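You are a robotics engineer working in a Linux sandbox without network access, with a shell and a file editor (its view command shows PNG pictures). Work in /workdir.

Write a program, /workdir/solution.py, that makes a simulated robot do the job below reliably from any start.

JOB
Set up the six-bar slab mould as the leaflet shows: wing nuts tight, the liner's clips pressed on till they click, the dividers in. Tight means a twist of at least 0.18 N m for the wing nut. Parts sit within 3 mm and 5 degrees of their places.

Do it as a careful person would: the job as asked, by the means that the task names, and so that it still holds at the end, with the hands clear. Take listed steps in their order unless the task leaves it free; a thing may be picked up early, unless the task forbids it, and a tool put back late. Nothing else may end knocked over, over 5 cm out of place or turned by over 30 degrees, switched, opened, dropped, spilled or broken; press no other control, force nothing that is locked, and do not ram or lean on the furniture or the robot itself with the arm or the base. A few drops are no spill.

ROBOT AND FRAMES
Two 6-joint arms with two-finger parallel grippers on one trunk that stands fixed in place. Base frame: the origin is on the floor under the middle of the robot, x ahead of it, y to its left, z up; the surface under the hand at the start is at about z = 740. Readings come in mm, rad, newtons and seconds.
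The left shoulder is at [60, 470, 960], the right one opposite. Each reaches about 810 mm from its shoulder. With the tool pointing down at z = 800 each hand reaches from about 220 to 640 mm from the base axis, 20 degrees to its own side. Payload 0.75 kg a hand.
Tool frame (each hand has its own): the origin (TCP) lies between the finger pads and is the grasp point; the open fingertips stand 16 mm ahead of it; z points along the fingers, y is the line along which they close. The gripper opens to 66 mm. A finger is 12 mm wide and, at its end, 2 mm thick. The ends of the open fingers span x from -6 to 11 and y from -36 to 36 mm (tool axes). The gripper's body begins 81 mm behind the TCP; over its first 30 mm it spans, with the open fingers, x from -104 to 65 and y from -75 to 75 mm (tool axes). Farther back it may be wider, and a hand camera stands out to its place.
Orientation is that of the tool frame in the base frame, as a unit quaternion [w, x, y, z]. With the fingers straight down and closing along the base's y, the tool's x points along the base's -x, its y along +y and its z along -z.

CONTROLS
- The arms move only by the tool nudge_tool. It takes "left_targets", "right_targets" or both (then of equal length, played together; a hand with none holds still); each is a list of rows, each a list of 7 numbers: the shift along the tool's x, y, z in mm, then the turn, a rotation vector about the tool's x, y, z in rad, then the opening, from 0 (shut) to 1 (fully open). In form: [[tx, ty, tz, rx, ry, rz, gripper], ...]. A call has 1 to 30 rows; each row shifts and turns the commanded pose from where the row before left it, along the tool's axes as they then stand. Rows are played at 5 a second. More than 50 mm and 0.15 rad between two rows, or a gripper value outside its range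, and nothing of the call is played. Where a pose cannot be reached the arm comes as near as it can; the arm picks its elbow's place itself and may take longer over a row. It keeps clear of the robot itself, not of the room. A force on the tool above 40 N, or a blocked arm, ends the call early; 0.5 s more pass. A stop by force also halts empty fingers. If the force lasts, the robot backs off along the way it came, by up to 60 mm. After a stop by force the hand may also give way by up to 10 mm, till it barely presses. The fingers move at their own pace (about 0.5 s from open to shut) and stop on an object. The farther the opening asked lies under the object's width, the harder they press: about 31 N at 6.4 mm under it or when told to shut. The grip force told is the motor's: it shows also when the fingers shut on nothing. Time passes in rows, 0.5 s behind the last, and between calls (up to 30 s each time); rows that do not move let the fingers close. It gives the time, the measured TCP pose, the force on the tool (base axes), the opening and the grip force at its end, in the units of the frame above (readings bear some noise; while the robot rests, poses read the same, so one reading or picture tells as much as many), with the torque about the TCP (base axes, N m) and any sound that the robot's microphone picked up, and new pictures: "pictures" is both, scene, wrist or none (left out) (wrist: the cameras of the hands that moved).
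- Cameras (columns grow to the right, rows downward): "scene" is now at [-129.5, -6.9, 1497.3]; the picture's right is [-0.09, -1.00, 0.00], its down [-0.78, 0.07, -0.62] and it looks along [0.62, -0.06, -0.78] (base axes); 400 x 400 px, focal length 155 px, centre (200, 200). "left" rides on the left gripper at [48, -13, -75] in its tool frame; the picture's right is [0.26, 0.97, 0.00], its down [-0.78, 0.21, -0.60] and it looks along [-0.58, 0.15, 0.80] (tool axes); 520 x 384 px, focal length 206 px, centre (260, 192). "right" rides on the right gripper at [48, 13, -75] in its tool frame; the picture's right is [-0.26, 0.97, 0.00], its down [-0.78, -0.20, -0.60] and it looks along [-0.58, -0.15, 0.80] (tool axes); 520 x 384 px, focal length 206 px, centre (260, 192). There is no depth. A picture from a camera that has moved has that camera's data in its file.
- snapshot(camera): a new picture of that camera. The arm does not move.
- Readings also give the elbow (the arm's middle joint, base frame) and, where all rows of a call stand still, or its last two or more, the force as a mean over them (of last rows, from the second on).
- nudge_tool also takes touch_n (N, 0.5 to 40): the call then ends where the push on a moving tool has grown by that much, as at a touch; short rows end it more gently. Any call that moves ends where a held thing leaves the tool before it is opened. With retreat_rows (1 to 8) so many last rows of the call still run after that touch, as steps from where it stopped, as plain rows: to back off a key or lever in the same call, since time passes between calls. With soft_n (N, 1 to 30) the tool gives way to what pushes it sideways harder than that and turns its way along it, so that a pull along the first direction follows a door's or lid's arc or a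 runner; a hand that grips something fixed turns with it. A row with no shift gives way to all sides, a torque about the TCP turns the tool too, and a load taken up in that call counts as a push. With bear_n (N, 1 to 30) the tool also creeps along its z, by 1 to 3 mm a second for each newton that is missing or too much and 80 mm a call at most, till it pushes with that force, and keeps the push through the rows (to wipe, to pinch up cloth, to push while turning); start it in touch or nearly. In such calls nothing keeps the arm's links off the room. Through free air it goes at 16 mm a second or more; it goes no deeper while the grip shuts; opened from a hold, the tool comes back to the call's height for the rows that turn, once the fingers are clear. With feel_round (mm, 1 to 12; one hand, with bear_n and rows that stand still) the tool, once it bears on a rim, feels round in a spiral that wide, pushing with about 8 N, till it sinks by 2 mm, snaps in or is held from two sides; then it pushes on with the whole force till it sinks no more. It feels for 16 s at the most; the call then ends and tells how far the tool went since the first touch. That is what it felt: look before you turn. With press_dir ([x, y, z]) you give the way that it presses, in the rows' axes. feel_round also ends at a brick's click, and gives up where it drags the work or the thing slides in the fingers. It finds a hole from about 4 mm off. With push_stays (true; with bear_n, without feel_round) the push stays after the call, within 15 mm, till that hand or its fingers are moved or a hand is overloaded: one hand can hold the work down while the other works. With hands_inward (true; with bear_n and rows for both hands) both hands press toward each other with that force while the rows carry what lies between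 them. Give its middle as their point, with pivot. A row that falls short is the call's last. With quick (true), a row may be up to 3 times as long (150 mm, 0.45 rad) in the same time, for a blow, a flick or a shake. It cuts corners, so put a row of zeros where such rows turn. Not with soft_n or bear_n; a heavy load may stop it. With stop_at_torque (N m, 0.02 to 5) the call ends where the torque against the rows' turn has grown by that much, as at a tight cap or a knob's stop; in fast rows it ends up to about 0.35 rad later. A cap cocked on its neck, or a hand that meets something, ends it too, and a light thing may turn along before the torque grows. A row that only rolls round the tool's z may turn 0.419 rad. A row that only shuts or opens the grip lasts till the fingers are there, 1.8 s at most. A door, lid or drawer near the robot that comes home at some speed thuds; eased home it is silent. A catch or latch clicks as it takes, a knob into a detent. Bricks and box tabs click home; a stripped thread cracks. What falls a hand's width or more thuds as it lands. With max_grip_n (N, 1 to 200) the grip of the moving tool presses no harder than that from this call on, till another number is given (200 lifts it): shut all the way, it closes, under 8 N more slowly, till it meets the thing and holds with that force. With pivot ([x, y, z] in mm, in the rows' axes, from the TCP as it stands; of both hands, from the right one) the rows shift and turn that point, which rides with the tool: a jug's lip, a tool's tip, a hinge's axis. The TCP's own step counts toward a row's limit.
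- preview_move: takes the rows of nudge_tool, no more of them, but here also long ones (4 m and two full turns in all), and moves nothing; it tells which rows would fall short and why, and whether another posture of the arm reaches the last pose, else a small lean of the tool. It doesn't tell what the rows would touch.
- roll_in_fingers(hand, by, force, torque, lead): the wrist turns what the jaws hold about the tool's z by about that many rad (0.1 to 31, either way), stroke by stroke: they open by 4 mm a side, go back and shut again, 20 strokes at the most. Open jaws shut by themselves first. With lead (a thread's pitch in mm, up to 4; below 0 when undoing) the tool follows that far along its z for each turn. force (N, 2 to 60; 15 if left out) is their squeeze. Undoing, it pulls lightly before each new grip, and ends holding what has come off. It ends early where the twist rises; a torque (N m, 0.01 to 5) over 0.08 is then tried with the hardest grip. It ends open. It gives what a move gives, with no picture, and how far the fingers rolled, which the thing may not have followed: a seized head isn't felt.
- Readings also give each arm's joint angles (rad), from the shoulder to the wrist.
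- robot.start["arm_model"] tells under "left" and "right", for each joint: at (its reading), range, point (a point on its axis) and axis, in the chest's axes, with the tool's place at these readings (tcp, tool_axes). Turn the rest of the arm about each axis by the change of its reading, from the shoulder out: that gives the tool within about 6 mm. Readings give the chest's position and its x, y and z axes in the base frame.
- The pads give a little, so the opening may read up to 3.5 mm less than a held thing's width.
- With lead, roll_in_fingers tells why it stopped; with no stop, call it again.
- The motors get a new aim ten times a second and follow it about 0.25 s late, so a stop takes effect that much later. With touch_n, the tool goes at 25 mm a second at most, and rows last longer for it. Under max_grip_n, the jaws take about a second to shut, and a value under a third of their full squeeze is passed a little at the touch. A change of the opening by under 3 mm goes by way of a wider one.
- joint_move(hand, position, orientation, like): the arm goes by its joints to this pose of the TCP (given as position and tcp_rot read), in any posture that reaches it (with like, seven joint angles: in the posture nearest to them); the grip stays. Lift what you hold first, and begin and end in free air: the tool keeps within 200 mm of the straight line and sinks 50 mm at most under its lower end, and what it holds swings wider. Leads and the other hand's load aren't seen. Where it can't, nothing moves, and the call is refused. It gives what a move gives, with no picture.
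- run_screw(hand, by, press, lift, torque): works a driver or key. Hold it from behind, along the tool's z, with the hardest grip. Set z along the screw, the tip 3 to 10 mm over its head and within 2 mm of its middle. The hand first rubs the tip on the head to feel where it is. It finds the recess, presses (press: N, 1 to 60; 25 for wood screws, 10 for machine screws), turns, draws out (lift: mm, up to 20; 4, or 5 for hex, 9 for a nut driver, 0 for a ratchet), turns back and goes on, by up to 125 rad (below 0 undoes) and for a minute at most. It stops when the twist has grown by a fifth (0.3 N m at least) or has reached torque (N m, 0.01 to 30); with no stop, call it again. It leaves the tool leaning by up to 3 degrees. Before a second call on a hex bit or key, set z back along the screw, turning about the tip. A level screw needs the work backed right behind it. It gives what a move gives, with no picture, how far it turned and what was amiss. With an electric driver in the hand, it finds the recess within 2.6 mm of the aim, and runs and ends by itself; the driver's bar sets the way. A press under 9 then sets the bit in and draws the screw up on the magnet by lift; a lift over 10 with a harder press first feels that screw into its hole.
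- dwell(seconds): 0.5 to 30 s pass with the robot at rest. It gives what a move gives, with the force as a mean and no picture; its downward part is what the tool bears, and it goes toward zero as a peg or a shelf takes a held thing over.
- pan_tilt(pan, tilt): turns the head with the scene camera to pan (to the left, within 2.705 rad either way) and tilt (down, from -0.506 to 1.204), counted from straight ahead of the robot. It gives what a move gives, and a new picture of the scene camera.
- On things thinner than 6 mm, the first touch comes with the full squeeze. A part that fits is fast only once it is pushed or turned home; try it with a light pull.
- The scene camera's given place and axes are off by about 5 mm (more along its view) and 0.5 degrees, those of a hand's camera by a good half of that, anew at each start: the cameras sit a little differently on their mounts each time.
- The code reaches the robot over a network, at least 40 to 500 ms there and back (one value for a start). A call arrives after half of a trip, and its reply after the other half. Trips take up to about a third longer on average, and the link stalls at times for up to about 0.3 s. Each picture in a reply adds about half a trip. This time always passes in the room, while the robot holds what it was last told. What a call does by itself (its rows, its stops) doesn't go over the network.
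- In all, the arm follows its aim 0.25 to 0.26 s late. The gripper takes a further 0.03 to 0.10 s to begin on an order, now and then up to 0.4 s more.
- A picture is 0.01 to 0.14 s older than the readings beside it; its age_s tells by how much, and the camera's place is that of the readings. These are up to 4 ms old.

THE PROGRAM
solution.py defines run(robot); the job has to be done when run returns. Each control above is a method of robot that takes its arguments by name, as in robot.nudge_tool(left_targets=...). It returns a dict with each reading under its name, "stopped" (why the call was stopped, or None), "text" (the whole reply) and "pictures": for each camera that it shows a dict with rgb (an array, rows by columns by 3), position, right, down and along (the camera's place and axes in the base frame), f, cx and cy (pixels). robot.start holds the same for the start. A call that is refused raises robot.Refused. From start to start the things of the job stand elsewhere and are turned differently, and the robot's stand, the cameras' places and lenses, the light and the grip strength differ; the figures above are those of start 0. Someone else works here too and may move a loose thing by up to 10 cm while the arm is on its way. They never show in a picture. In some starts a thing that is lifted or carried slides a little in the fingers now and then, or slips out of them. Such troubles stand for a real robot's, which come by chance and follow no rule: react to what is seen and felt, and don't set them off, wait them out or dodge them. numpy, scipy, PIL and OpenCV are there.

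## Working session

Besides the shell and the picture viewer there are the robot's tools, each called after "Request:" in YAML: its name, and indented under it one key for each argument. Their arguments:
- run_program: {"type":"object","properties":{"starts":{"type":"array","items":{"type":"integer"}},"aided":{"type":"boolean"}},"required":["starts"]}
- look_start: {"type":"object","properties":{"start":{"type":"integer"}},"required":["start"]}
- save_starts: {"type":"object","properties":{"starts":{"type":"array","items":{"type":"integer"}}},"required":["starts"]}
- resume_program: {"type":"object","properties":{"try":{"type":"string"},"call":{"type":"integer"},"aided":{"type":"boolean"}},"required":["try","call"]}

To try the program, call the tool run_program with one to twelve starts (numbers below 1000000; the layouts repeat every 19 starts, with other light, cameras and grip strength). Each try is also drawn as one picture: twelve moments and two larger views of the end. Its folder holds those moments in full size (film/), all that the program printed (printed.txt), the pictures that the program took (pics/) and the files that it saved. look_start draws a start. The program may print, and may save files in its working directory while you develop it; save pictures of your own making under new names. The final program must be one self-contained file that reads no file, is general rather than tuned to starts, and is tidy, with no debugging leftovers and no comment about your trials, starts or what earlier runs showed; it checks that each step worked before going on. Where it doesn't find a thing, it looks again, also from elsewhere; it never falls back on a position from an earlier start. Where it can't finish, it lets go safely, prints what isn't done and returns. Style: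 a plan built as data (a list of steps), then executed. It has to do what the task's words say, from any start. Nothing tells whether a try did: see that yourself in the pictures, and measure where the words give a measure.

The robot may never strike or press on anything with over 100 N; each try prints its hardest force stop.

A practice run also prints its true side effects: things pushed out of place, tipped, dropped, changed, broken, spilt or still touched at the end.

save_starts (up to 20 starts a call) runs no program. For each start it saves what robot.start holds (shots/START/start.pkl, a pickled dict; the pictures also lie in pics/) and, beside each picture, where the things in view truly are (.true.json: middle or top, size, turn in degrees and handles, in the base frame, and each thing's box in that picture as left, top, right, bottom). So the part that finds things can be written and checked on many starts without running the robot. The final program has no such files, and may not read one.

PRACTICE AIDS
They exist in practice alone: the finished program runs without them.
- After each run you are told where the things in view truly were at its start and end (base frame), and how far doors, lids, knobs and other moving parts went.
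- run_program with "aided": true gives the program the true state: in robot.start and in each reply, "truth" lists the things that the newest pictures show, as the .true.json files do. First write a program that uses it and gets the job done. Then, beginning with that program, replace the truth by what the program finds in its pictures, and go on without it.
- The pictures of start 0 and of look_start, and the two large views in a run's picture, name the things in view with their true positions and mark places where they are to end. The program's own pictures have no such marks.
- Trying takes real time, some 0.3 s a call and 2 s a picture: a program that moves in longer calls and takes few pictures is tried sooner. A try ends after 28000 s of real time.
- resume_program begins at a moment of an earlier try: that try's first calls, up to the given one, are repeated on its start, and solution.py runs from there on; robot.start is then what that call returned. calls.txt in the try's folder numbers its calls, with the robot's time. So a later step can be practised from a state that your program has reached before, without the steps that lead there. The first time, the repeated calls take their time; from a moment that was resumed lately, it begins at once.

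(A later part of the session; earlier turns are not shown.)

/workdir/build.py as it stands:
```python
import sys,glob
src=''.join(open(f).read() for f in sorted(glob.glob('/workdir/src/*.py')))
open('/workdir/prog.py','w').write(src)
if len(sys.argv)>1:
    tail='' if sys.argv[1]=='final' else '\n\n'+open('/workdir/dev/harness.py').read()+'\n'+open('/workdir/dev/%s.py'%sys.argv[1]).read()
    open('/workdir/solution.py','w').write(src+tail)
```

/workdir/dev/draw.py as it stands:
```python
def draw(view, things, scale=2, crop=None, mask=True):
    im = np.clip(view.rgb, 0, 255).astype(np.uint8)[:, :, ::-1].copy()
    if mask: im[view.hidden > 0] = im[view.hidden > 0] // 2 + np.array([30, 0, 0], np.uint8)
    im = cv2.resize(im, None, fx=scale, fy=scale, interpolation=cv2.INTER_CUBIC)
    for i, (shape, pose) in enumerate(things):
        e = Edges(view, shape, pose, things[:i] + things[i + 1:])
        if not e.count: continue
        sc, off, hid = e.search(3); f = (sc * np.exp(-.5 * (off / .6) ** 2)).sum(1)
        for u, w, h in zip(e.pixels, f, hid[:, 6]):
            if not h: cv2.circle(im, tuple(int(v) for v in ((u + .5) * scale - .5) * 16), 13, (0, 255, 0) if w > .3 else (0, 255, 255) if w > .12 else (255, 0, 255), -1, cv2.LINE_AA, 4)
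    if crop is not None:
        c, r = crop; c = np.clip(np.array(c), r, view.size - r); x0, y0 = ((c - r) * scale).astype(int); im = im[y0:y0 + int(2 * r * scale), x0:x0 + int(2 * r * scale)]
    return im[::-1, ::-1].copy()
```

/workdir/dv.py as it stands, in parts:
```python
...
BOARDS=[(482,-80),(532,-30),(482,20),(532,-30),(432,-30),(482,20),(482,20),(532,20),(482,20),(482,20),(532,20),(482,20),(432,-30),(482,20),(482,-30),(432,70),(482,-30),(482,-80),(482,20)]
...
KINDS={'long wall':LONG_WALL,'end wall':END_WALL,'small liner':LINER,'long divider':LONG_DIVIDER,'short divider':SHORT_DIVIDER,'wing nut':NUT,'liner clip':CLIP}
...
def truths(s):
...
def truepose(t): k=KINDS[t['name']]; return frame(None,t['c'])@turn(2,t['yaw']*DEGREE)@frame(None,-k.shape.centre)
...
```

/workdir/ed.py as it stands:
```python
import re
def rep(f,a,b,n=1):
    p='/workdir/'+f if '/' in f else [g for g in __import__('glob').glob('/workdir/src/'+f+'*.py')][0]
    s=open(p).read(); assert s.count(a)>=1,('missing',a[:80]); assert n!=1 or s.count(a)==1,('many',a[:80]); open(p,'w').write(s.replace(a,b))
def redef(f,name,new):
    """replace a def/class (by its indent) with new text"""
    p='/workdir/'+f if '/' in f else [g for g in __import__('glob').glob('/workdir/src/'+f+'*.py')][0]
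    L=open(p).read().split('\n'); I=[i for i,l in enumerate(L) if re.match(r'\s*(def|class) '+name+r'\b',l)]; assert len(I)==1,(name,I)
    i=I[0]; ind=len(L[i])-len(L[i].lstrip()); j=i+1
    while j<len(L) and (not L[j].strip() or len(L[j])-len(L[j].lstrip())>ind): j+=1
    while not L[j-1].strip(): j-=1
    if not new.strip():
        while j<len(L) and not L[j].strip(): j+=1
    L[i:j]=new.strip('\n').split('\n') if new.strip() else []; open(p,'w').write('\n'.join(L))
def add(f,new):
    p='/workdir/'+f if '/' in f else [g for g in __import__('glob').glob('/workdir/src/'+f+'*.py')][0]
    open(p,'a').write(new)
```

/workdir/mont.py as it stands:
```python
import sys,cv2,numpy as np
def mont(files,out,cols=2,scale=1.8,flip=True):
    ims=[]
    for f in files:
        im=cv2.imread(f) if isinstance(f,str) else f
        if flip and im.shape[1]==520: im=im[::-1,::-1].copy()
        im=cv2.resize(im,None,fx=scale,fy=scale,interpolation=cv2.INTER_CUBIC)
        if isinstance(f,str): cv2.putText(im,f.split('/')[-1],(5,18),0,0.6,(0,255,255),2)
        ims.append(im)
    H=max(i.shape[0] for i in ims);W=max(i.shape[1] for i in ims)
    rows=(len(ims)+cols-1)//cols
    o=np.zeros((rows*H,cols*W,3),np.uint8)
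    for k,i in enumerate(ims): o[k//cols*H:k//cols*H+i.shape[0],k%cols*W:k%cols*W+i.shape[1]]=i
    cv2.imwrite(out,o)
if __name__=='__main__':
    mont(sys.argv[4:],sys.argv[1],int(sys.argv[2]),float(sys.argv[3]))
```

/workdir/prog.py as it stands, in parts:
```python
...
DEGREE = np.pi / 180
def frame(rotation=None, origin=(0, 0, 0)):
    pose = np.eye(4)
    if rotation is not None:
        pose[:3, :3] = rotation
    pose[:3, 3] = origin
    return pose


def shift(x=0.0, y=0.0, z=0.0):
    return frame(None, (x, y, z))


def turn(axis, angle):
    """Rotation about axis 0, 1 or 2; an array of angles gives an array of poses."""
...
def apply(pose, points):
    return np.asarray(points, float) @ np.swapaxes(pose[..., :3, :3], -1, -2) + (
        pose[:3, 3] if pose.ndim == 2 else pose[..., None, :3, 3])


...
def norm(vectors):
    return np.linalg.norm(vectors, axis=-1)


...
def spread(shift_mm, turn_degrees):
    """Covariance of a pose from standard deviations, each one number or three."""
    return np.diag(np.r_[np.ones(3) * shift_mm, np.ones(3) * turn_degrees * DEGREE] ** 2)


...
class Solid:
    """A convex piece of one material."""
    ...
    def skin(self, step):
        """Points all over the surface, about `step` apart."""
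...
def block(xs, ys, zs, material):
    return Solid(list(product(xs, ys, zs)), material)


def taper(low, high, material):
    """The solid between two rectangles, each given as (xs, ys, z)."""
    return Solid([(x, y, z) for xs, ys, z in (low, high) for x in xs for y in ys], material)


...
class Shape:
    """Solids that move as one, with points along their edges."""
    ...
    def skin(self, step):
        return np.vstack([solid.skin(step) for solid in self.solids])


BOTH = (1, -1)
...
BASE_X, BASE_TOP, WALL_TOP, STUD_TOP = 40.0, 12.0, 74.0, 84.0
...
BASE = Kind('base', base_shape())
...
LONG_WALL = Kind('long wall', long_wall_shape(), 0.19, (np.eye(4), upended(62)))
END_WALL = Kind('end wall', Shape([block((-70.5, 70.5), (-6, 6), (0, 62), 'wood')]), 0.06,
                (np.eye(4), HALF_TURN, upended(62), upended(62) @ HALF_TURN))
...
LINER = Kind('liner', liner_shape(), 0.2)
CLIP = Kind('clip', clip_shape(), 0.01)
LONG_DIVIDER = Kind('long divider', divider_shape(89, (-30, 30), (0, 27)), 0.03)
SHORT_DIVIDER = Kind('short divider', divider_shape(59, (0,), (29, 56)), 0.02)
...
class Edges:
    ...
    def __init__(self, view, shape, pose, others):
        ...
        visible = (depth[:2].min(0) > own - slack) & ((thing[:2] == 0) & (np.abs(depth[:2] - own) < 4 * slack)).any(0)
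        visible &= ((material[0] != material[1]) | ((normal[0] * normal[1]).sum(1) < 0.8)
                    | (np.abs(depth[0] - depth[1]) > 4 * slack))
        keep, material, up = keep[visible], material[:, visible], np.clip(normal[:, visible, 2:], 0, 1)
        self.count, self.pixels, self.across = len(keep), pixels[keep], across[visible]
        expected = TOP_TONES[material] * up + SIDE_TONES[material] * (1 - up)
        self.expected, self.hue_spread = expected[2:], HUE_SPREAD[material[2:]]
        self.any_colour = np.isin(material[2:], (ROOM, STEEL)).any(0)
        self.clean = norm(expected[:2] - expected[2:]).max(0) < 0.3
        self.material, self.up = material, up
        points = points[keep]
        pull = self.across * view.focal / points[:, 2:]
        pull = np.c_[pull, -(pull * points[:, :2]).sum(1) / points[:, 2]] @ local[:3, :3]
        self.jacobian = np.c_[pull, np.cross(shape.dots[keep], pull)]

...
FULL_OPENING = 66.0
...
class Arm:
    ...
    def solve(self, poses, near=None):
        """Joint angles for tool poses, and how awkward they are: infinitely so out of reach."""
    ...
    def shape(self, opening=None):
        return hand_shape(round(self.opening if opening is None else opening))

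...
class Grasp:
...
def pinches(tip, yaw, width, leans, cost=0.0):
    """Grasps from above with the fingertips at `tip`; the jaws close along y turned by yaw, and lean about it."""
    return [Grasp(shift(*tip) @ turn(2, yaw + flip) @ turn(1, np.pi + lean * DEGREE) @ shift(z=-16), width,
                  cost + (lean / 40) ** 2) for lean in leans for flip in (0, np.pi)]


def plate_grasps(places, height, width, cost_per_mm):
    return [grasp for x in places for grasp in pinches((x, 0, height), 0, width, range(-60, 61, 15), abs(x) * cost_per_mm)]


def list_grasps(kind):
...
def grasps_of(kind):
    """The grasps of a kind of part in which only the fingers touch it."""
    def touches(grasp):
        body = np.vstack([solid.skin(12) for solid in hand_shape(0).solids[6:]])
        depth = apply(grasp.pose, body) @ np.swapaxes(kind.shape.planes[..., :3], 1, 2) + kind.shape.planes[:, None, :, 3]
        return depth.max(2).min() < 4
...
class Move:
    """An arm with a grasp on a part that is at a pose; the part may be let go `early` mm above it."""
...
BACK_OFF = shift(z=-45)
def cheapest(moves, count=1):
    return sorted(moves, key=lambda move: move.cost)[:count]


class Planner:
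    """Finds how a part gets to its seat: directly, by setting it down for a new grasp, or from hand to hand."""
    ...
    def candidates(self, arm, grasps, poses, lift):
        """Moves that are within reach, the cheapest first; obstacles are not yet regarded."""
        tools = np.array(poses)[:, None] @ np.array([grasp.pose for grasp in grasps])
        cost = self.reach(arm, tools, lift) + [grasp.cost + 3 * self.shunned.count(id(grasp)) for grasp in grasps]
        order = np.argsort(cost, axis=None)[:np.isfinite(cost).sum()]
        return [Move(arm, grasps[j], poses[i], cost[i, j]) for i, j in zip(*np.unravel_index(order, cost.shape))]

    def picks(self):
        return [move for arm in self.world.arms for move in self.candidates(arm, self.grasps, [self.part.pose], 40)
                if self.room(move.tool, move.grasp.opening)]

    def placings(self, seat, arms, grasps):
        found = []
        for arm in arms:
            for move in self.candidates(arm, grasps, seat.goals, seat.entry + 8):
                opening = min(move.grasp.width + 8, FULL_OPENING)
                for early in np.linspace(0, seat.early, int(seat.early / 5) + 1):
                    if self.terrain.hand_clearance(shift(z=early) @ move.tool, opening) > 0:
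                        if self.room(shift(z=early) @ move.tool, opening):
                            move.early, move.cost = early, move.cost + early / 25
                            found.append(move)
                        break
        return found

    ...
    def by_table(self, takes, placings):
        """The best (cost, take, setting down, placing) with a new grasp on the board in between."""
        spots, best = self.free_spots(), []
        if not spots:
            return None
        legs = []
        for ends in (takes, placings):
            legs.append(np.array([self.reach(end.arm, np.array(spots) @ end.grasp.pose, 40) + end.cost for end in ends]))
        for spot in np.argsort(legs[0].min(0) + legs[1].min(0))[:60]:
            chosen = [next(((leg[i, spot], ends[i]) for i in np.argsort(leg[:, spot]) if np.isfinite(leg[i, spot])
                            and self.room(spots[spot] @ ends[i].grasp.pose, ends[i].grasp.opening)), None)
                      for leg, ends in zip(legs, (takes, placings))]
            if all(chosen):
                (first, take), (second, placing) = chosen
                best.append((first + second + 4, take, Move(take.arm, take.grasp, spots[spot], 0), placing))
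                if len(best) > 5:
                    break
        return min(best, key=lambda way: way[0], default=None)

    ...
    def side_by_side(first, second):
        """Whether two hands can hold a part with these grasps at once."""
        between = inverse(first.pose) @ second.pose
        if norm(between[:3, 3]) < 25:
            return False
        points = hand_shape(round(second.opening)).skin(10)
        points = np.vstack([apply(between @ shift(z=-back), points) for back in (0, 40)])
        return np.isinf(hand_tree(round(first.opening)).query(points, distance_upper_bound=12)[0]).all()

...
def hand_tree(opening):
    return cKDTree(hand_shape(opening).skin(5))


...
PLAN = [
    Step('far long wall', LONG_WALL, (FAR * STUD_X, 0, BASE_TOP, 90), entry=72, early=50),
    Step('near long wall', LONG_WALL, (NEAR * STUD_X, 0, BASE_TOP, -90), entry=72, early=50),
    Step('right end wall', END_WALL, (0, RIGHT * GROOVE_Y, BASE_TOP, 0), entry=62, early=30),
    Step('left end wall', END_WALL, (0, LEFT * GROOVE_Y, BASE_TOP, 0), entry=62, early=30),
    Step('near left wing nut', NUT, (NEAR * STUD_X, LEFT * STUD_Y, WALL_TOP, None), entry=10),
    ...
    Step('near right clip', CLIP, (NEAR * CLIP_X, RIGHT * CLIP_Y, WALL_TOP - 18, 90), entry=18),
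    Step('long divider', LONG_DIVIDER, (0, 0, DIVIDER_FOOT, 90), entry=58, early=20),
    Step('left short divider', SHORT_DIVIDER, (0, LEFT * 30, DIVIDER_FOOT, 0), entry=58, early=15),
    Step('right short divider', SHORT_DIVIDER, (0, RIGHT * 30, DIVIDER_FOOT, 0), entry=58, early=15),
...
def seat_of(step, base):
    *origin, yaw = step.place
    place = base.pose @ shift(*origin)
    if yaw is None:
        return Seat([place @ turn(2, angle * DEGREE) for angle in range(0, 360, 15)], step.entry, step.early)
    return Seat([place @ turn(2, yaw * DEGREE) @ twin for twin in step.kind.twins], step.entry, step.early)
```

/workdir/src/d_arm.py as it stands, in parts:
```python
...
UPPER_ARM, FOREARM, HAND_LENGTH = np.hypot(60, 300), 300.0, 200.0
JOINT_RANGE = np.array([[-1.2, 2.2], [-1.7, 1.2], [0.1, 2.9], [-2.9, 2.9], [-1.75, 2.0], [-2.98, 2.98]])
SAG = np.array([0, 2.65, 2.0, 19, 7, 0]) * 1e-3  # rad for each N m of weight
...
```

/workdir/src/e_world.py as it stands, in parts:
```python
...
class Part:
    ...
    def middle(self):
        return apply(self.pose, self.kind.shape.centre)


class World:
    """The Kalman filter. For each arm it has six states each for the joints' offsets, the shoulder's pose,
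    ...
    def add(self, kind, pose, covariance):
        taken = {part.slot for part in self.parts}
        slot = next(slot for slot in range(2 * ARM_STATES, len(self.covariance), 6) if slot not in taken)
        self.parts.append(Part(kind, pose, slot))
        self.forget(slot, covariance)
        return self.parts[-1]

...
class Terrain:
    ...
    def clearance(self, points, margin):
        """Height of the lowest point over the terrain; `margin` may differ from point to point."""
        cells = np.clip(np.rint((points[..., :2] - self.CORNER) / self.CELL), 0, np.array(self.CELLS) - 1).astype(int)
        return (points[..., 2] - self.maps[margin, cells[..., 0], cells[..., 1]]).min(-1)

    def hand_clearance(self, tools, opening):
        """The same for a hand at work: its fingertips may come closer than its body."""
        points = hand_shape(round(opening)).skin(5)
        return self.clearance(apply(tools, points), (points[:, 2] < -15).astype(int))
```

View /workdir/v/m.png

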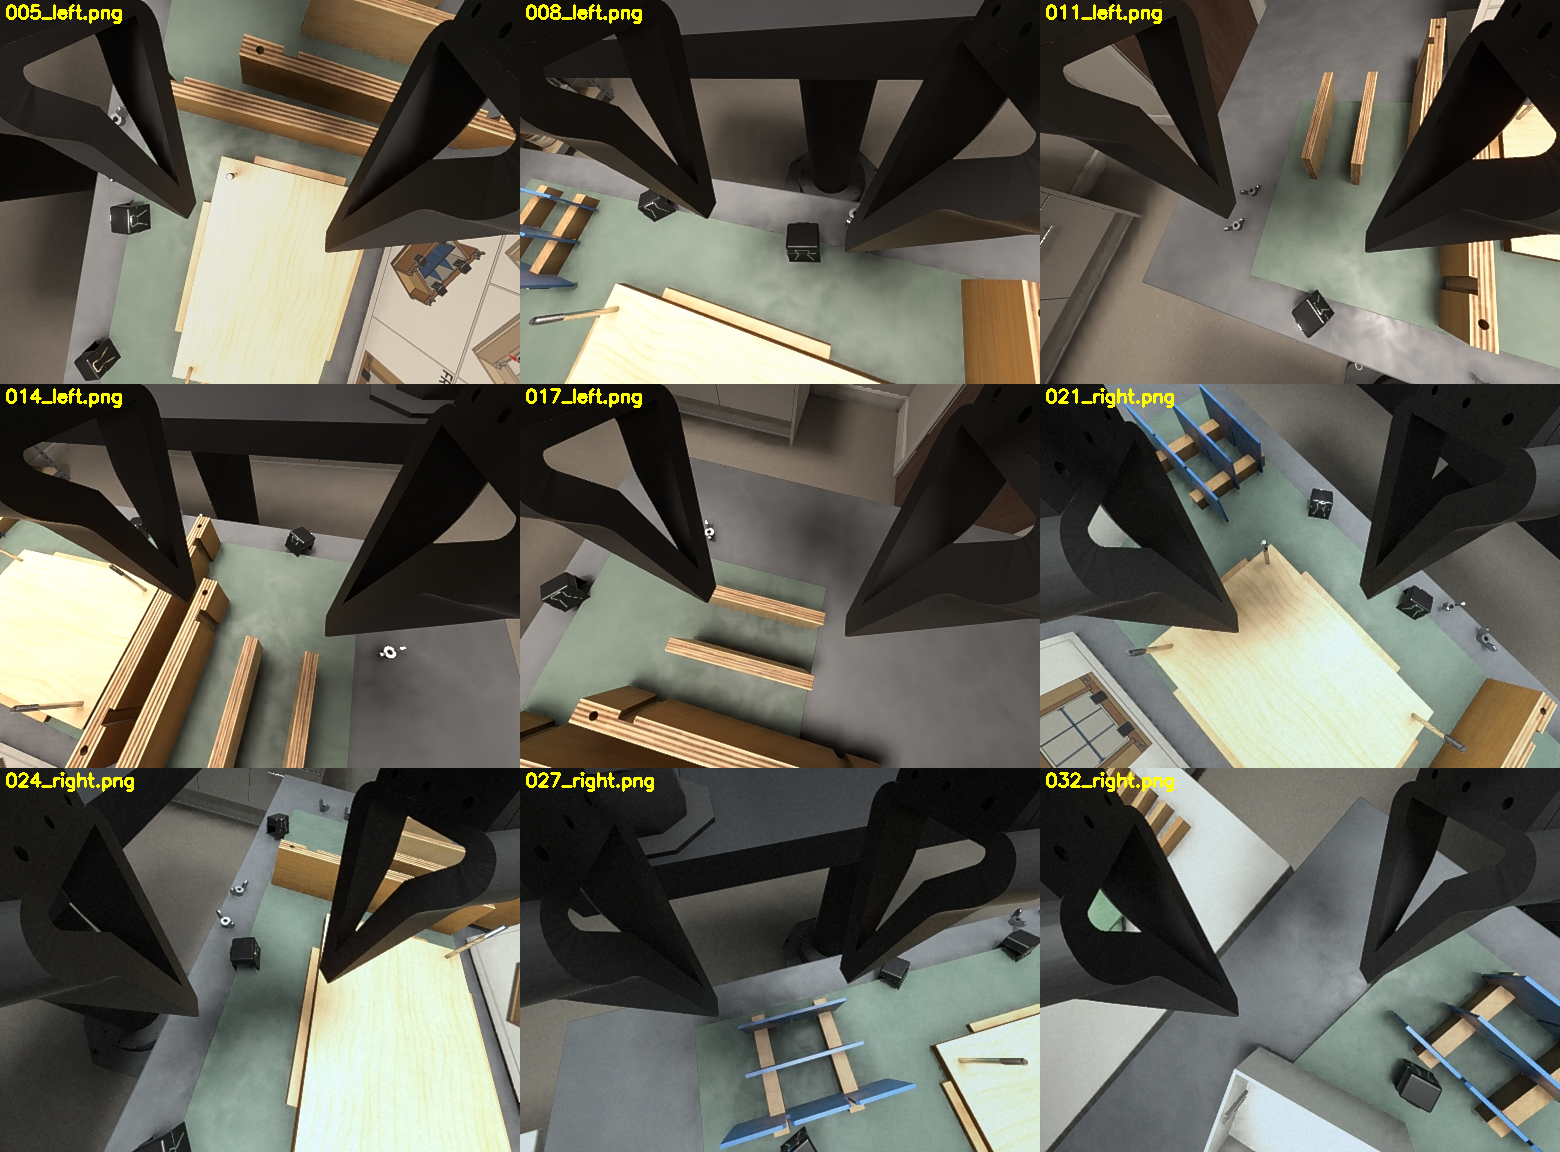

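```bash
cd /workdir && python3 build.py && cat > u8.py <<'E'
from dv import *
def desc(m):
    T=m.tool; q,c=m.arm.solve(T); g=m.grasp.pose; return '%s w%d x%+d ln%d az%d cam%+.1f c%.1f e%d'%(m.arm.name[0],m.grasp.width,g[0,3]+16*g[0,2],np.degrees(np.arccos(-T[2,2])),np.degrees(np.arctan2(T[1,2],T[0,2])),T[2,0],m.cost,m.early)
def world(s):
    d=pickle.load(open(f'shots/{s}/start.pkl','rb')); w=World(d,shift(*BOARDS[s],749)); w.surveyed=True; base=w.add(BASE,shift(BASE_X),spread(1,1))
    for t in truths(s):
        if t['name'] in KINDS:
            T=truepose(t)
            if t['name']=='long wall' and t['tilt']>80: T=frame(None,t['c'])@turn(2,t['yaw']*DEGREE)@turn(0,np.pi/2)@shift(z=-31)
            elif t['tilt']>3: T[2,3]=0
            w.add(KINDS[t['name']],T,spread(1,1))
    return w,base
if __name__=='__main__':
  for s in eval(sys.argv[1]):
    w,base=world(s); print('==',s,BOARDS[s])
    for i,st in enumerate(PLAN):
        seat=seat_of(st,base); ps=[p for p in w.parts if p.kind is st.kind and p.goal is None]; p=ps[0]
        if i in eval(sys.argv[2]):
            P=Planner(w,p); c=[m for a in w.arms for m in P.candidates(a,P.grasps,seat.goals,seat.entry+8)]
            pl=P.placings(seat,w.arms,P.grasps)
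            print(st.name,'cand',len(c),[desc(m) for m in cheapest(c,3)],'\n    placings',len(pl),[desc(m) for m in cheapest(pl,4)])
            for p2 in ps:
                k=Planner(w,p2).picks(); print('    picks',p2.middle.round(),len(k),[desc(m) for m in cheapest(k,2)])
        p.goal=p.place=seat.goals[0]
E
python3 u8.py "(1,5)" "(0,7,9,14)"
```

```text
== 1 (532, -30)
far long wall cand 4 ['r w62 x-30 ln90 az29 cam-0.0 c5.7 e0', 'r w62 x-30 ln90 az29 cam+0.0 c5.7 e0', 'r w62 x+30 ln90 az29 cam-0.0 c5.7 e0'] 
    placings 0 []
    picks [  0. 195.  31.] 36 ['l w18 x+0 ln0 az180 cam-0.0 c0.1 e0', 'l w18 x+0 ln0 az0 cam-0.0 c0.1 e0']
    picks [ 93. 239.  31.] 16 ['l w18 x+0 ln15 az-2 cam-0.3 c0.3 e0', 'l w18 x+0 ln14 az-2 cam+0.3 c0.3 e0']
far right wing nut cand 50 ['r w12 x+0 ln29 az29 cam-0.5 c0.6 e0', 'r w12 x+0 ln29 az29 cam-0.5 c0.6 e0', 'r w12 x+0 ln29 az14 cam-0.5 c0.6 e0'] 
    placings 36 ['r w12 x+0 ln29 az29 cam-0.5 c0.6 e0', 'r w12 x+0 ln29 az29 cam-0.5 c0.6 e0', 'r w12 x+0 ln29 az14 cam-0.5 c0.6 e0', 'r w12 x+0 ln29 az14 cam-0.5 c0.6 e0']
    picks [-90. 469.   0.] 14 ['l w12 x+0 ln0 az-49 cam-0.0 c0.0 e0', 'l w12 x+0 ln0 az131 cam-0.0 c0.0 e0']
far left clip cand 4 ['l w32 x+0 ln66 az0 cam-0.9 c5.1 e0', 'l w32 x+0 ln66 az0 cam-0.9 c5.1 e0', 'l w32 x+0 ln59 az0 cam-0.9 c5.2 e0'] 
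    placings 0 []
    picks [-168.  332.   14.] 22 ['l w32 x+0 ln0 az-37 cam-0.0 c0.0 e0', 'l w32 x+0 ln14 az142 cam+0.3 c0.1 e0']
    picks [-145.   47.   14.] 38 ['l w32 x+0 ln0 az-167 cam-0.0 c0.1 e0', 'l w32 x+0 ln0 az12 cam-0.0 c0.1 e0']
    picks [-153. -145.   14.] 21 ['r w32 x+0 ln0 az39 cam-0.0 c0.0 e0', 'r w32 x+0 ln14 az-141 cam+0.3 c0.2 e0']
    picks [   3. -326.   14.] 2 ['r w32 x+0 ln0 az20 cam-0.0 c0.0 e0', 'r w32 x+0 ln14 az-160 cam+0.3 c0.2 e0']
left short divider cand 40 ['l w3 x+35 ln45 az0 cam-0.7 c2.4 e0', 'l w3 x-35 ln44 az0 cam+0.7 c2.4 e0', 'l w3 x+35 ln44 az0 cam+0.7 c2.4 e0'] 
    placings 0 []
    picks [ -80. -300.   31.] 56 ['r w3 x+20 ln0 az-90 cam-0.0 c0.4 e0', 'r w3 x+20 ln0 az90 cam-0.0 c0.4 e0']
    picks [-125. -300.   31.] 62 ['r w3 x-20 ln0 az-90 cam-0.0 c0.4 e0', 'r w3 x-20 ln0 az90 cam-0.0 c0.4 e0']
== 5 (482, 20)
far long wall cand 20 ['l w62 x+0 ln90 az-29 cam+0.0 c3.4 e0', 'l w62 x+0 ln90 az-29 cam+0.0 c3.4 e0', 'l w62 x+0 ln90 az-29 cam-0.0 c3.4 e0'] 
    placings 3 ['l w18 x+60 ln45 az-90 cam-0.7 c5.4 e0', 'l w18 x+60 ln44 az-90 cam+0.7 c5.4 e0', 'l w18 x+60 ln59 az-90 cam-0.9 c5.7 e0']
    picks [  0. 195.  31.] 46 ['l w18 x+0 ln0 az0 cam-0.0 c0.0 e0', 'l w18 x+0 ln0 az180 cam-0.0 c0.0 e0']
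    picks [  0. 250.  31.] 48 ['l w18 x+0 ln0 az0 cam-0.0 c0.0 e0', 'l w18 x+0 ln0 az180 cam-0.0 c0.1 e0']
far right wing nut cand 70 ['r w12 x+0 ln20 az29 cam-0.3 c0.6 e0', 'r w12 x+0 ln20 az30 cam-0.3 c0.6 e0', 'r w12 x+0 ln29 az29 cam-0.5 c0.6 e0'] 
    placings 52 ['r w12 x+0 ln20 az29 cam-0.3 c0.6 e0', 'r w12 x+0 ln20 az30 cam-0.3 c0.6 e0', 'r w12 x+0 ln29 az29 cam-0.5 c0.6 e0', 'r w12 x+0 ln29 az29 cam-0.5 c0.6 e0']
    picks [-126.  302.    9.] 13 ['l w12 x+0 ln0 az45 cam-0.0 c0.0 e0', 'l w12 x+0 ln0 az-135 cam-0.0 c0.0 e0']
far left clip cand 16 ['l w32 x+0 ln29 az0 cam-0.5 c1.0 e0', 'l w32 x+0 ln29 az0 cam-0.5 c1.0 e0', 'l w32 x+0 ln29 az0 cam+0.5 c1.0 e0'] 
    placings 6 ['l w32 x+0 ln29 az0 cam-0.5 c1.0 e0', 'l w32 x+0 ln29 az0 cam-0.5 c1.0 e0', 'l w32 x+0 ln29 az0 cam+0.5 c1.0 e0', 'l w32 x+0 ln29 az0 cam+0.5 c1.0 e0']
    picks [-176.  374.    5.] 29 ['l w32 x+0 ln0 az-160 cam-0.0 c0.1 e0', 'l w32 x+0 ln0 az19 cam-0.0 c0.1 e0']
    picks [-94. 139.  14.] 18 ['l w28 x+0 ln0 az-20 cam-0.0 c0.5 e0', 'l w32 x+0 ln29 az69 cam-0.5 c0.6 e0']
    picks [-65. 297.  14.] 21 ['l w32 x+0 ln0 az-37 cam-0.0 c0.0 e0', 'l w32 x+0 ln14 az142 cam+0.3 c0.1 e0']
    picks [-175. -109.    5.] 33 ['r w32 x+0 ln0 az-24 cam-0.0 c0.0 e0', 'r w32 x+0 ln0 az156 cam-0.0 c0.0 e0']
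left short divider cand 70 ['l w3 x-20 ln15 az0 cam-0.3 c0.8 e0', 'l w3 x+20 ln15 az0 cam-0.3 c0.8 e0', 'l w3 x+20 ln14 az0 cam+0.3 c0.8 e0'] 
    placings 24 ['l w3 x-20 ln15 az0 cam-0.3 c0.8 e0', 'l w3 x+20 ln15 az0 cam-0.3 c0.8 e0', 'l w3 x+20 ln14 az0 cam+0.3 c0.8 e0', 'l w3 x-20 ln14 az0 cam+0.3 c0.8 e0']
    picks [ -80. -300.   31.] 56 ['r w3 x+20 ln0 az-90 cam-0.0 c0.4 e0', 'r w3 x+20 ln0 az90 cam-0.0 c0.4 e0']
    picks [-125. -300.   31.] 62 ['r w3 x-20 ln0 az90 cam-0.0 c0.4 e0', 'r w3 x-20 ln0 az-90 cam-0.0 c0.4 e0']
```

```bash
cd /workdir && cat > u9.py <<'E'
from u8 import *
w,base=world(1); seat=seat_of(PLAN[0],base); a=w.arms[1]
for g in grasps_of(LONG_WALL):
    T=seat.goals[0]@g.pose
    if g.width==62 and T[0,2]>0:
        q,c=a.solve(T); print(T[:3,3],T[:3,2],T[:3,0],q,c,a.solve(T@BACK_OFF,q)[1],a.solve(shift(z=80)@T,q)[1])
print(len(grasps_of(LONG_WALL)),len(list_grasps(LONG_WALL)))
E
python3 u9.py
```

```text
[104.14 -22.    43.  ] [ 0.87 -0.5   0.  ] [0.5  0.87 0.  ] [ 0.91  1.62  0.2  -1.61  1.44 -2.89] inf inf inf
[104.14 -22.    43.  ] [ 0.87 -0.5   0.  ] [-0.5  -0.87  0.  ] [ 0.91  1.62  0.2  -1.61  1.44  0.25] inf inf inf
[102.55 -25.86  43.  ] [ 0.97 -0.26  0.  ] [0.26 0.97 0.  ] [ 0.88  1.65  0.2  -1.69  1.16 -2.84] inf inf inf
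[102.55 -25.86  43.  ] [ 0.97 -0.26  0.  ] [-0.26 -0.97  0.  ] [ 0.88  1.65  0.2  -1.69  1.16  0.3 ] inf inf inf
[102. -30.  43.] [ 1. -0.  0.] [0. 1. 0.] [ 0.83  1.38  0.79 -2.04  0.98 -2.4 ] inf inf 1.2197672441231062
[102. -30.  43.] [ 1. -0.  0.] [-0. -1.  0.] [ 0.83  1.38  0.79 -2.04  0.98  0.74] inf inf 1.2197672441231062
[102.55 -34.14  43.  ] [0.97 0.26 0.  ] [-0.26  0.97 -0.  ] [ 0.75  1.25  1.09 -2.49  0.88 -2.03] inf 1.5114804476435082 1.085724225591917
[102.55 -34.14  43.  ] [0.97 0.26 0.  ] [ 0.26 -0.97  0.  ] [ 0.75  1.25  1.09 -2.49  0.88  1.12] inf 1.5114804476435082 1.085724225591917
[104.14 -38.    43.  ] [0.87 0.5  0.  ] [-0.5   0.87 -0.  ] [ 0.64  1.2   1.2   0.16 -0.84  1.46] 0.9803122965861768 0.36750904682790375 0.12237496063740715
[104.14 -38.    43.  ] [0.87 0.5  0.  ] [ 0.5  -0.87  0.  ] [ 0.64  1.2   1.2   0.16 -0.84 -1.68] 0.9803122965861768 0.36750904682790375 0.12237496063740715
[104.14   8.    43.  ] [ 0.87 -0.5   0.  ] [0.5  0.87 0.  ] [ 0.94  1.62  0.2  -1.6   1.46 -2.9 ] inf inf inf
[104.14   8.    43.  ] [ 0.87 -0.5   0.  ] [-0.5  -0.87  0.  ] [ 0.94  1.62  0.2  -1.6   1.46  0.24] inf inf inf
[102.55   4.14  43.  ] [ 0.97 -0.26  0.  ] [0.26 0.97 0.  ] [ 0.92  1.64  0.2  -1.68  1.19 -2.86] inf inf inf
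[102.55   4.14  43.  ] [ 0.97 -0.26  0.  ] [-0.26 -0.97  0.  ] [ 0.92  1.64  0.2  -1.68  1.19  0.28] inf inf inf
[102.   0.  43.] [ 1. -0.  0.] [0. 1. 0.] [ 0.87  1.54  0.44 -1.9   0.93 -2.63] inf inf inf
[102.   0.  43.] [ 1. -0.  0.] [-0. -1.  0.] [ 0.87  1.54  0.44 -1.9   0.93  0.51] inf inf inf
[102.55  -4.14  43.  ] [0.97 0.26 0.  ] [-0.26  0.97 -0.  ] [ 0.79  1.32  0.92 -2.39  0.82 -2.14] inf 1.8419296110812404 1.1916932608872046
[102.55  -4.14  43.  ] [0.97 0.26 0.  ] [ 0.26 -0.97  0.  ] [ 0.79  1.32  0.92 -2.39  0.82  1.  ] inf 1.8419296110812404 1.1916932608872046
[104.14  -8.    43.  ] [0.87 0.5  0.  ] [-0.5   0.87 -0.  ] [ 0.69  1.25  1.08 -2.9   0.77 -1.74] inf inf 2.0819299836074356
[104.14  -8.    43.  ] [0.87 0.5  0.  ] [ 0.5  -0.87  0.  ] [ 0.69  1.25  1.08 -2.9   0.77  1.4 ] inf inf 2.0819299836074356
[104.14  38.    43.  ] [ 0.87 -0.5   0.  ] [0.5  0.87 0.  ] [ 0.96  1.61  0.2  -1.59  1.49 -2.91] inf inf inf
[104.14  38.    43.  ] [ 0.87 -0.5   0.  ] [-0.5  -0.87  0.  ] [ 0.96  1.61  0.2  -1.59  1.49  0.23] inf inf inf
[102.55  34.14  43.  ] [ 0.97 -0.26  0.  ] [0.26 0.97 0.  ] [ 0.94  1.63  0.2  -1.67  1.22 -2.87] inf inf inf
[102.55  34.14  43.  ] [ 0.97 -0.26  0.  ] [-0.26 -0.97  0.  ] [ 0.94  1.63  0.2  -1.67  1.22  0.27] inf inf inf
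[102.  30.  43.] [ 1. -0.  0.] [0. 1. 0.] [ 0.9   1.65  0.2  -1.78  0.93 -2.8 ] inf inf inf
[102.  30.  43.] [ 1. -0.  0.] [-0. -1.  0.] [ 0.9   1.65  0.2  -1.78  0.93  0.34] inf inf inf
[102.55  25.86  43.  ] [0.97 0.26 0.  ] [-0.26  0.97 -0.  ] [ 0.83  1.42  0.69 -2.25  0.76 -2.3 ] inf inf 1.601166665224524
[102.55  25.86  43.  ] [0.97 0.26 0.  ] [ 0.26 -0.97  0.  ] [ 0.83  1.42  0.69 -2.25  0.76  0.84] inf inf 1.601166665224524
[104.14  22.    43.  ] [0.87 0.5  0.  ] [-0.5   0.87 -0.  ] [ 0.73  1.32  0.92 -2.81  0.69 -1.83] inf 2.055020215564874 1.5403481232082596
[104.14  22.    43.  ] [0.87 0.5  0.  ] [ 0.5  -0.87  0.  ] [ 0.73  1.32  0.92 -2.81  0.69  1.31] inf 2.055020215564874 1.5403481232082596
118 150
```

```bash
cd /workdir && python3 -c "
import pickle
d=pickle.load(open('shots/0/start.pkl','rb'))
for j in d['arm_model']['left']['joints'] if isinstance(d['arm_model']['left'],dict) and 'joints' in d['arm_model']['left'] else [d['arm_model']['left']]: print(j)
print(d.keys())
"; cat runs/015_start1/calls.txt | head -12; ls runs/013_start0 runs/012_start0
```

```text
{'at': [0.89186, 0.23073, 0.0, 1.46346, 0.0007, 1.47079, 0.88925], 'range': [[-3.05433, 3.05433], [-1.81514, 1.22173], [0.0, 0.0], [0.03491, 3.10669], [-3.05433, 3.05433], [-1.8326, 2.19911], [-3.05433, 3.05433]], 'point': [[60.0, 470.0, -48.0], [60.0, 470.0, 0.0], [60.0, 470.0, 0.0], [139.5, 371.5, 278.4], [264.1, 217.0, 253.8], [326.4, 139.8, 241.5], [324.8, 141.7, 136.8]], 'axis': [[0.0, 0.0, -1.0], [0.7782, 0.628, 0.0], [0.0, 0.0, 0.0], [0.7782, 0.628, 0.0], [-0.6232, 0.7723, 0.1231], [0.7782, 0.628, -0.0008], [0.0153, -0.0178, 0.9997]], 'slides': [False, False, False, False, False, False, False], 'tcp': [323.4, 143.4, 41.8], 'tool_axes': [[-0.9999, 0.0015, 0.0146], [0.0018, 0.9998, 0.0178], [-0.0145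, 0.0178, -0.9997]]}
dict_keys(['stopped', 'text', 'time', 'left_position', 'left_tcp_rot', 'left_force', 'left_ft_torque', 'left_grip_width', 'left_grip_force', 'left_joint angles', 'left_elbow', 'right_position', 'right_tcp_rot', 'right_force', 'right_ft_torque', 'right_grip_width', 'right_grip_force', 'right_joint angles', 'right_elbow', 'chest position', 'chest axes', 'head pan, tilt', 'pictures', 'arm_model'])
1 1.0 s joint_move
2 4.2 s nudge_tool
3 5.2 s joint_move
4 7.9 s nudge_tool
5 10.6 s nudge_tool
6 15.5 s nudge_tool
7 18.3 s nudge_tool
8 21.0 s nudge_tool
9 24.0 s nudge_tool
10 26.9 s nudge_tool
11 29.1 s nudge_tool
12 34.0 s nudge_tool
runs/012_start0:
calls.txt
film
film.png
log.pkl
pics
printed.txt
solution.py

runs/013_start0:
calls.txt
film
film.png
log.pkl
pics
printed.txt
solution.py
```

```bash
cd /workdir && tail -2 runs/015_start1/log.txt runs/015_start5/log.txt; grep move runs/015_start1/log.txt | head -30; python3 - <<'E'
import pickle
s,log,_=pickle.load(open('/workdir/runs/015_start1/log.pkl','rb'))
print(log[4][2]['text'][:1500]); print(log[4][2].keys()); print(log[4][2]['truth'][:3])
E
```

```text
move right 11 4.2 [ 0.1  -0.35  1.75  0.    1.35  0.  ] [-3.72  0.35 -0.49  2.17  3.71 -2.  ]
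move left 8 7.9 [0.55 0.58 1.39 0.71 0.75 1.64] [ -1.41  -0.06   3.3    7.82   2.11 -13.84]
move left 7 10.6 [0.68 0.57 1.24 0.18 0.96 2.69] [ 0.51 -1.6   0.52  1.59  1.13 -8.48]
move left 18 15.5 [ 1.02  0.62  1.25 -0.26  1.02 -2.  ] [ 0.39  0.92  0.03 -1.7  -0.33 -0.99]
move left 8 18.3 [ 0.9   0.62  1.25 -0.36  1.44 -0.57] [-0.91  0.04 -1.59 -0.77  0.09 -8.23]
move left 7 21.0 [ 0.46  0.49  1.3  -0.05  1.7   0.5 ] [-1.38 -4.    4.58 -5.6  -0.89 -7.68]
move left 9 24.0 [ 0.36  0.41  1.47 -0.36  1.53 -1.15] [-0.95 -3.06  2.03 -2.32  3.31  5.49]
move left 8 26.9 [ 0.37  0.42  1.4  -0.06  1.15 -2.75] [ 1.11 -0.98  3.45 -4.29 -2.7   5.07]
move left 5 29.1 [ 0.2   0.41  1.66 -0.29  0.7  -2.79] [-0.83 -1.4   4.93 -2.08 -3.85  2.57]
move left 18 34.0 [0.18 0.73 0.9  0.22 1.35 1.71] [ 0.06  1.08 -0.2  -0.97  1.76 -3.18]
move left 6 36.4 [ 0.55  0.71  0.93 -0.03  1.18  2.64] [ 0.07 -2.95  5.43  0.55  0.51 -4.28]
move left 12 39.9 [ 0.1  -0.35  1.75  0.    1.35  0.  ] [-4.14 -1.14  2.94  1.91 -0.28  0.  ]
move right 12 43.3 [0.62 0.61 1.13 0.21 1.   2.64] [ 1.2  -2.3   4.27  1.53 -0.33 -5.02]
move right 7 46.0 [0.51 0.68 1.16 0.34 1.17 1.41] [-0.85  3.39 -0.42 -1.41  9.72  2.9 ]
move right 11 49.5 [ 0.93  0.71  1.05 -0.17  1.37 -1.14] [ 1.2   2.56 -2.77 -0.84 -1.98  2.25]
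move right 7 52.1 [ 0.62  0.72  1.1  -0.05  1.69  0.1 ] [ 1.03 -0.83  2.71 -0.18 -4.9  -4.38]
move right 12 55.8 [ 0.42  0.02  1.96 -0.14  1.01 -2.68] [-1.73 -0.84  0.06 -0.23 -0.02 -1.86]
move right 7 58.4 [ 0.26  0.06  2.19 -0.53  0.78 -1.46] [-0.17  0.58  1.17 -2.42 -0.52 -3.65]
move right 8 61.3 [ 0.28  0.19  2.   -0.07  0.51 -2.8 ] [ 1.8  -1.02  6.68 -3.15 -4.21  4.94]
move right 17 65.9 [-0.26  0.16  2.04  0.81  0.56  1.16] [ 1.86 -0.01  1.24  9.94 -2.84 -6.31]
move right 9 68.9 [0.16 0.45 1.41 0.13 0.84 2.69] [ 1.52 -1.03  3.56 -0.09 -1.67 -3.99]
move right 10 72.2 [0.22 0.54 1.29 0.39 1.13 0.54] [ 0.15 -1.38  2.87  0.97 -0.52 -1.68]
time: 10.6
left_position: [490.7, 85.3, 927.1]
left_tcp_rot: [0.1, 0.843, -0.499, 0.175]
left_force: [-0.8, 1.5, -2.1]
left_ft_torque: [-0.04, -0.04, -0.02]
left_grip_width: 66.0
left_grip_force: 0.1
left_joint angles: [0.679, 0.567, 0.0, 1.239, 0.178, 0.958, 2.677]
left_elbow: [224.8, 337.0, 1181.1]
right_position: [383.1, -438.7, 1127.9]
right_tcp_rot: [0.194, -0.047, 0.98, 0.01]
right_force: [1.9, 0.9, 1.7]
right_ft_torque: [0.04, 0.05, -0.01]
right_grip_width: 66.0
right_grip_force: 0.0
right_joint angles: [0.096, -0.351, 0.0, 1.754, 0.002, 1.347, -0.002]
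right_elbow: [13.1, -475.0, 1262.1]
left joints allow a turn about the tool's z of: [5.76, -0.349]
chest position: [-0.1, -0.1, 960.0]
chest axes: [[1.0, 0.0, 0.0], [0.0, 1.0, 0.0], [0.0, 0.0, 1.0]]
head pan, tilt: [-0.058, 0.998]
dict_keys(['stopped', 'text', 'time', 'left_position', 'left_tcp_rot', 'left_force', 'left_ft_torque', 'left_grip_width', 'left_grip_force', 'left_joint angles', 'left_elbow', 'right_position', 'right_tcp_rot', 'right_force', 'right_ft_torque', 'right_grip_width', 'right_grip_force', 'right_joint angles', 'right_elbow', "left joints allow a turn about the tool's z of", 'chest position', 'chest axes', 'head pan, tilt', 'truth', 'pictures'])
[{'name': 'long wall', 'centre': [532.0, 165.0, 780.0], 'size': [290.0, 18.0, 62.0], 'yaw': 0.0, 'tilt': 0, 'foot_top_z': [749.0, 811.0]}, {'name': 'end wall', 'centre': [602.0, 280.0, 780.0], 'size': [141.0, 12.0, 62.0], 'yaw': 0.0, 'tilt': 0, 'foot_top_z': [749.0, 811.0]}, {'name': 'long wall', 'centre': [625.0, 209.0, 780.0], 'size': [290.0, 18.0, 62.0], 'yaw': -2.0, 'tilt': 0, 'foot_top_z': [749.0, 811.0]}]tail: option used in invalid context -- 2
```

```bash
cd /workdir && cat > e1.py <<'E'
from ed import *
redef('b_','hand_shape','''
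def hand_shape(opening, side):
    """Fingers, gripper body, camera and wrist in the tool's axes; the camera is turned to one side."""
    solids = []
    for s in BOTH:
        tip, knuckle, root, foot = (
            (xs, (s * (opening / 2 + inner), s * (opening / 2 + outer)), z) for xs, inner, outer, z in (
                ((-5, 6), 0, 2.5, 16), ((-17, 19.5), 3, 23, -38), ((-24, 28), 5, 26, -58), ((-24, 24), 0, 26, -81)))
        solids += [taper(tip, knuckle, 'black'), taper(knuckle, root, 'black'), taper(root, foot, 'black')]
    camera = apply(turn(2, -0.26 * side), list(product((28, 63), (-20, 20), (-111, -72))))
    solids += [block((-30, 30), (-75, 75), (-111, -81), 'black'), Solid(camera, 'black'),
               block((-104, -30), (-24, 24), (-122, -81), 'black'), block((-36, 36), (-36, 36), (-235, -111), 'black')]
    return Shape(solids, 50.0)
''')
rep('d_',"hand_shape(round(self.opening if opening is None else opening))","hand_shape(round(self.opening if opening is None else opening), self.side)")
redef('e_','hand_clearance','''
    def hand_clearance(self, arm, tools, opening):
        """The same for a hand at work: its fingertips may come closer than its body."""
        points = arm.shape(opening).skin(5)
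        return self.clearance(apply(tools, points), (points[:, 2] < -15).astype(int))
''')
rep('c_',"""        self.clean = norm(expected[:2] - expected[2:]).max(0) < 0.3
        self.material, self.up = material, up
""","")
redef('h_','list_grasps','''
def across_grasps(places, height, thickness, reach):
    """Grasps over the whole height of a plate, from either face, with the fingertips `reach` past its middle."""
    return [Grasp(shift(x, -reach * s, height / 2) @ turn(0, s * np.pi / 2) @ turn(1, slant * DEGREE) @ turn(2, flip)
                  @ shift(z=-16), height, 2 + abs(x) / 15 + (slant / 30) ** 2 + 12 / thickness)
            for x, s, slant, flip in product(places, BOTH, (-30, -15, 0, 15, 30), (0, np.pi))]


def list_grasps(kind):
    if kind is LONG_WALL:
        return plate_grasps((-60, -30, 0, 30, 60), 40, 18, 1 / 15) + across_grasps((-30, -15, 0, 15, 30), 62, 18, 5)
    if kind is END_WALL:
        return plate_grasps((-30, -15, 0, 15, 30), 42, 12, 1 / 40)
    if kind is LONG_DIVIDER:
        return plate_grasps((-55, -12, 0, 12, 55), 40, 3, 1 / 50)
    if kind is SHORT_DIVIDER:
        return plate_grasps((-35, -20, 20, 35), 40, 3, 1 / 50)
    if kind is LINER:
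        leans = range(-45, 46, 15)
        sides = [pinches((x, s * 62, 43), 0, 4, leans, abs(x) / 20) for x in (-25, 0, 25) for s in BOTH]
        ends = [pinches((s * 92, y, 43), np.pi / 2, 4, leans, 4) for y in (-16, 16) for s in BOTH]
        return sum(sides + ends, [])
    if kind is CLIP:
        return (pinches((0, 0, 22), np.pi / 2, 32, (-60, -56, -52, -46, -38, -30, -15, 0, 15, 30))
                + pinches((0, 0, 20), 0, 28, (-45, -30, -15, 0, 15, 30), 0.5))
    return pinches((0, 0, 3), 0, 12.6, (-40, -30, -20, -10, 0, 10, 20, 30))
''')
rep('h_',"hand_shape(0).solids[6:]","hand_shape(0, 0).solids[6:]")
redef('h_','room','''
    def room(self, arm, tool, opening):
        tools = np.array([tool @ shift(z=-back) for back in (0, 15, 45)])
        return self.terrain.hand_clearance(arm, tools, opening).min() > 0
''')
rep('h_',"if self.room(move.tool, move.grasp.opening)]","if self.room(arm, move.tool, move.grasp.opening)]")
redef('h_','placings','''
    def placings(self, seat, arms, grasps):
        found = {}
        for arm, early in product(arms, np.linspace(0, seat.early, int(seat.early / 5) + 1)):
            for goal_number, goal in enumerate(seat.goals):
                for move in self.candidates(arm, grasps, [shift(z=early) @ goal], seat.entry + 8 - early):
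                    key = arm.name, goal_number, id(move.grasp)
                    if key not in found and self.room(arm, move.tool, min(move.grasp.width + 8, FULL_OPENING)):
                        found[key] = Move(arm, move.grasp, goal, move.cost + early / 25, early)
        return list(found.values())
''')
rep('h_',"self.room(spots[spot] @ ends[i].grasp.pose, ends[i].grasp.opening)","self.room(ends[i].arm, spots[spot] @ ends[i].grasp.pose, ends[i].grasp.opening)")
rep('h_',"hand_shape(round(second.opening))","hand_shape(round(second.opening), 0)")
rep('h_',"hand_shape(opening).skin(5)","hand_shape(opening, 0).skin(5)")
rep('j_',"entry=58, early=15","entry=58, early=20",2)
E
python3 e1.py && python3 build.py && sed -i 's/^def desc(m):/from u8 import desc\ndef desc0(m):/' u7.py && python3 u7.py "(1,5,17)" 6
```

```text
== layout 1 (532, -30)
  far long wall       13.8 l w18 x+0 ln29 az-2 cam+0.5 c0.6 e0 | (array([-172.,  130.,  135.]), 'r w62 x+15 ln90 az105 cam+0.0 c0.0 e0') | r w62 x+15 ln90 az14 cam-0.0 c6.7 e50 early 50 2/2 1.9s
  liner                6.6 r w4 x-25 ln14 az113 cam+0.3 c3.4 e0 | None | r w4 x-25 ln14 az89 cam+0.3 c3.2 e25 early 25 1/1 1.3s
   far left clip NO WAY
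== layout 5 (482, 20)
  far long wall       14.1 l w18 x+0 ln29 az180 cam-0.5 c1.2 e0 | (array([-42., -20., 135.]), 'r w62 x-15 ln90 az44 cam+0.0 c0.0 e0') | r w62 x-15 ln90 az14 cam+0.0 c6.9 e50 early 50 2/2 1.0s
  left short divider   7.5 r w3 x-20 ln44 az-90 cam+0.7 c1.7 e0 | None | r w3 x-20 ln44 az0 cam+0.7 c5.8 e20 early 20 2/2 0.4s
== layout 17 (482, -80)
  far long wall       11.8 l w18 x+0 ln0 az0 cam-0.0 c0.0 e0 | (array([-122.,  180.,  135.]), 'r w18 x-60 ln44 az29 cam+0.7 c0.0 e0') | r w18 x-60 ln44 az89 cam+0.7 c5.6 e0 early 0 2/2 1.4s
   far right wing nut NO WAY
   far left clip NO WAY
```

```bash
cd /workdir && sed -i 's/\[-1.7, 1.2\]/[-1.7, 1.21]/' src/d_arm.py && python3 build.py && python3 u8.py "(1,17)" "(7,9)"
```

```text
== 1 (532, -30)
far right wing nut cand 50 ['r w12 x+0 ln29 az29 cam-0.5 c0.6 e0', 'r w12 x+0 ln29 az29 cam-0.5 c0.6 e0', 'r w12 x+0 ln29 az14 cam-0.5 c0.6 e0'] 
    placings 36 ['r w12 x+0 ln29 az29 cam-0.5 c0.6 e0', 'r w12 x+0 ln29 az29 cam-0.5 c0.6 e0', 'r w12 x+0 ln29 az14 cam-0.5 c0.6 e0', 'r w12 x+0 ln29 az14 cam-0.5 c0.6 e0']
    picks [-90. 469.   0.] 14 ['l w12 x+0 ln0 az-49 cam-0.0 c0.0 e0', 'l w12 x+0 ln0 az131 cam-0.0 c0.0 e0']
far left clip cand 2 ['l w32 x+0 ln59 az0 cam-0.9 c5.1 e0', 'l w32 x+0 ln59 az0 cam-0.9 c5.1 e0'] 
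    placings 0 []
    picks [-168.  332.   14.] 22 ['l w32 x+0 ln0 az-37 cam-0.0 c0.0 e0', 'l w32 x+0 ln14 az142 cam+0.3 c0.1 e0']
    picks [-145.   47.   14.] 38 ['l w32 x+0 ln0 az-167 cam-0.0 c0.1 e0', 'l w32 x+0 ln0 az12 cam-0.0 c0.1 e0']
    picks [-153. -145.   14.] 21 ['r w32 x+0 ln0 az39 cam-0.0 c0.0 e0', 'r w32 x+0 ln14 az-141 cam+0.3 c0.2 e0']
    picks [   3. -326.   14.] 2 ['r w32 x+0 ln0 az20 cam-0.0 c0.0 e0', 'r w32 x+0 ln14 az-160 cam+0.3 c0.2 e0']
== 17 (482, -80)
far right wing nut cand 148 ['r w12 x+0 ln10 az29 cam-0.2 c0.1 e0', 'r w12 x+0 ln10 az30 cam-0.2 c0.1 e0', 'r w12 x+0 ln10 az14 cam-0.2 c0.1 e0'] 
    placings 126 ['r w12 x+0 ln10 az29 cam-0.2 c0.1 e0', 'r w12 x+0 ln10 az30 cam-0.2 c0.1 e0', 'r w12 x+0 ln10 az14 cam-0.2 c0.1 e0', 'r w12 x+0 ln10 az14 cam-0.2 c0.1 e0']
    picks [-87. 472.   0.] 13 ['l w12 x+0 ln0 az3 cam-0.0 c0.0 e0', 'l w12 x+0 ln9 az-177 cam+0.2 c0.1 e0']
far left clip cand 8 ['r w32 x+0 ln52 az0 cam-0.8 c2.6 e0', 'r w32 x+0 ln52 az0 cam-0.8 c2.6 e0', 'r w32 x+0 ln56 az0 cam-0.8 c2.6 e0'] 
    placings 0 []
    picks [-149.   47.   14.] 39 ['r w32 x+0 ln0 az23 cam-0.0 c0.0 e0', 'r w32 x+0 ln0 az-156 cam-0.0 c0.0 e0']
    picks [-181.  148.    5.] 38 ['l w32 x+0 ln0 az-69 cam-0.0 c0.0 e0', 'l w32 x+0 ln14 az110 cam+0.3 c0.2 e0']
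    picks [-177. -168.    5.] 21 ['r w32 x+0 ln0 az26 cam-0.0 c0.0 e0', 'r w32 x+0 ln0 az-154 cam-0.0 c0.5 e0']
    picks [-172. -252.    5.] 16 ['r w28 x+0 ln0 az144 cam-0.0 c0.5 e0', 'r w28 x+0 ln0 az-36 cam-0.0 c0.5 e0']
```

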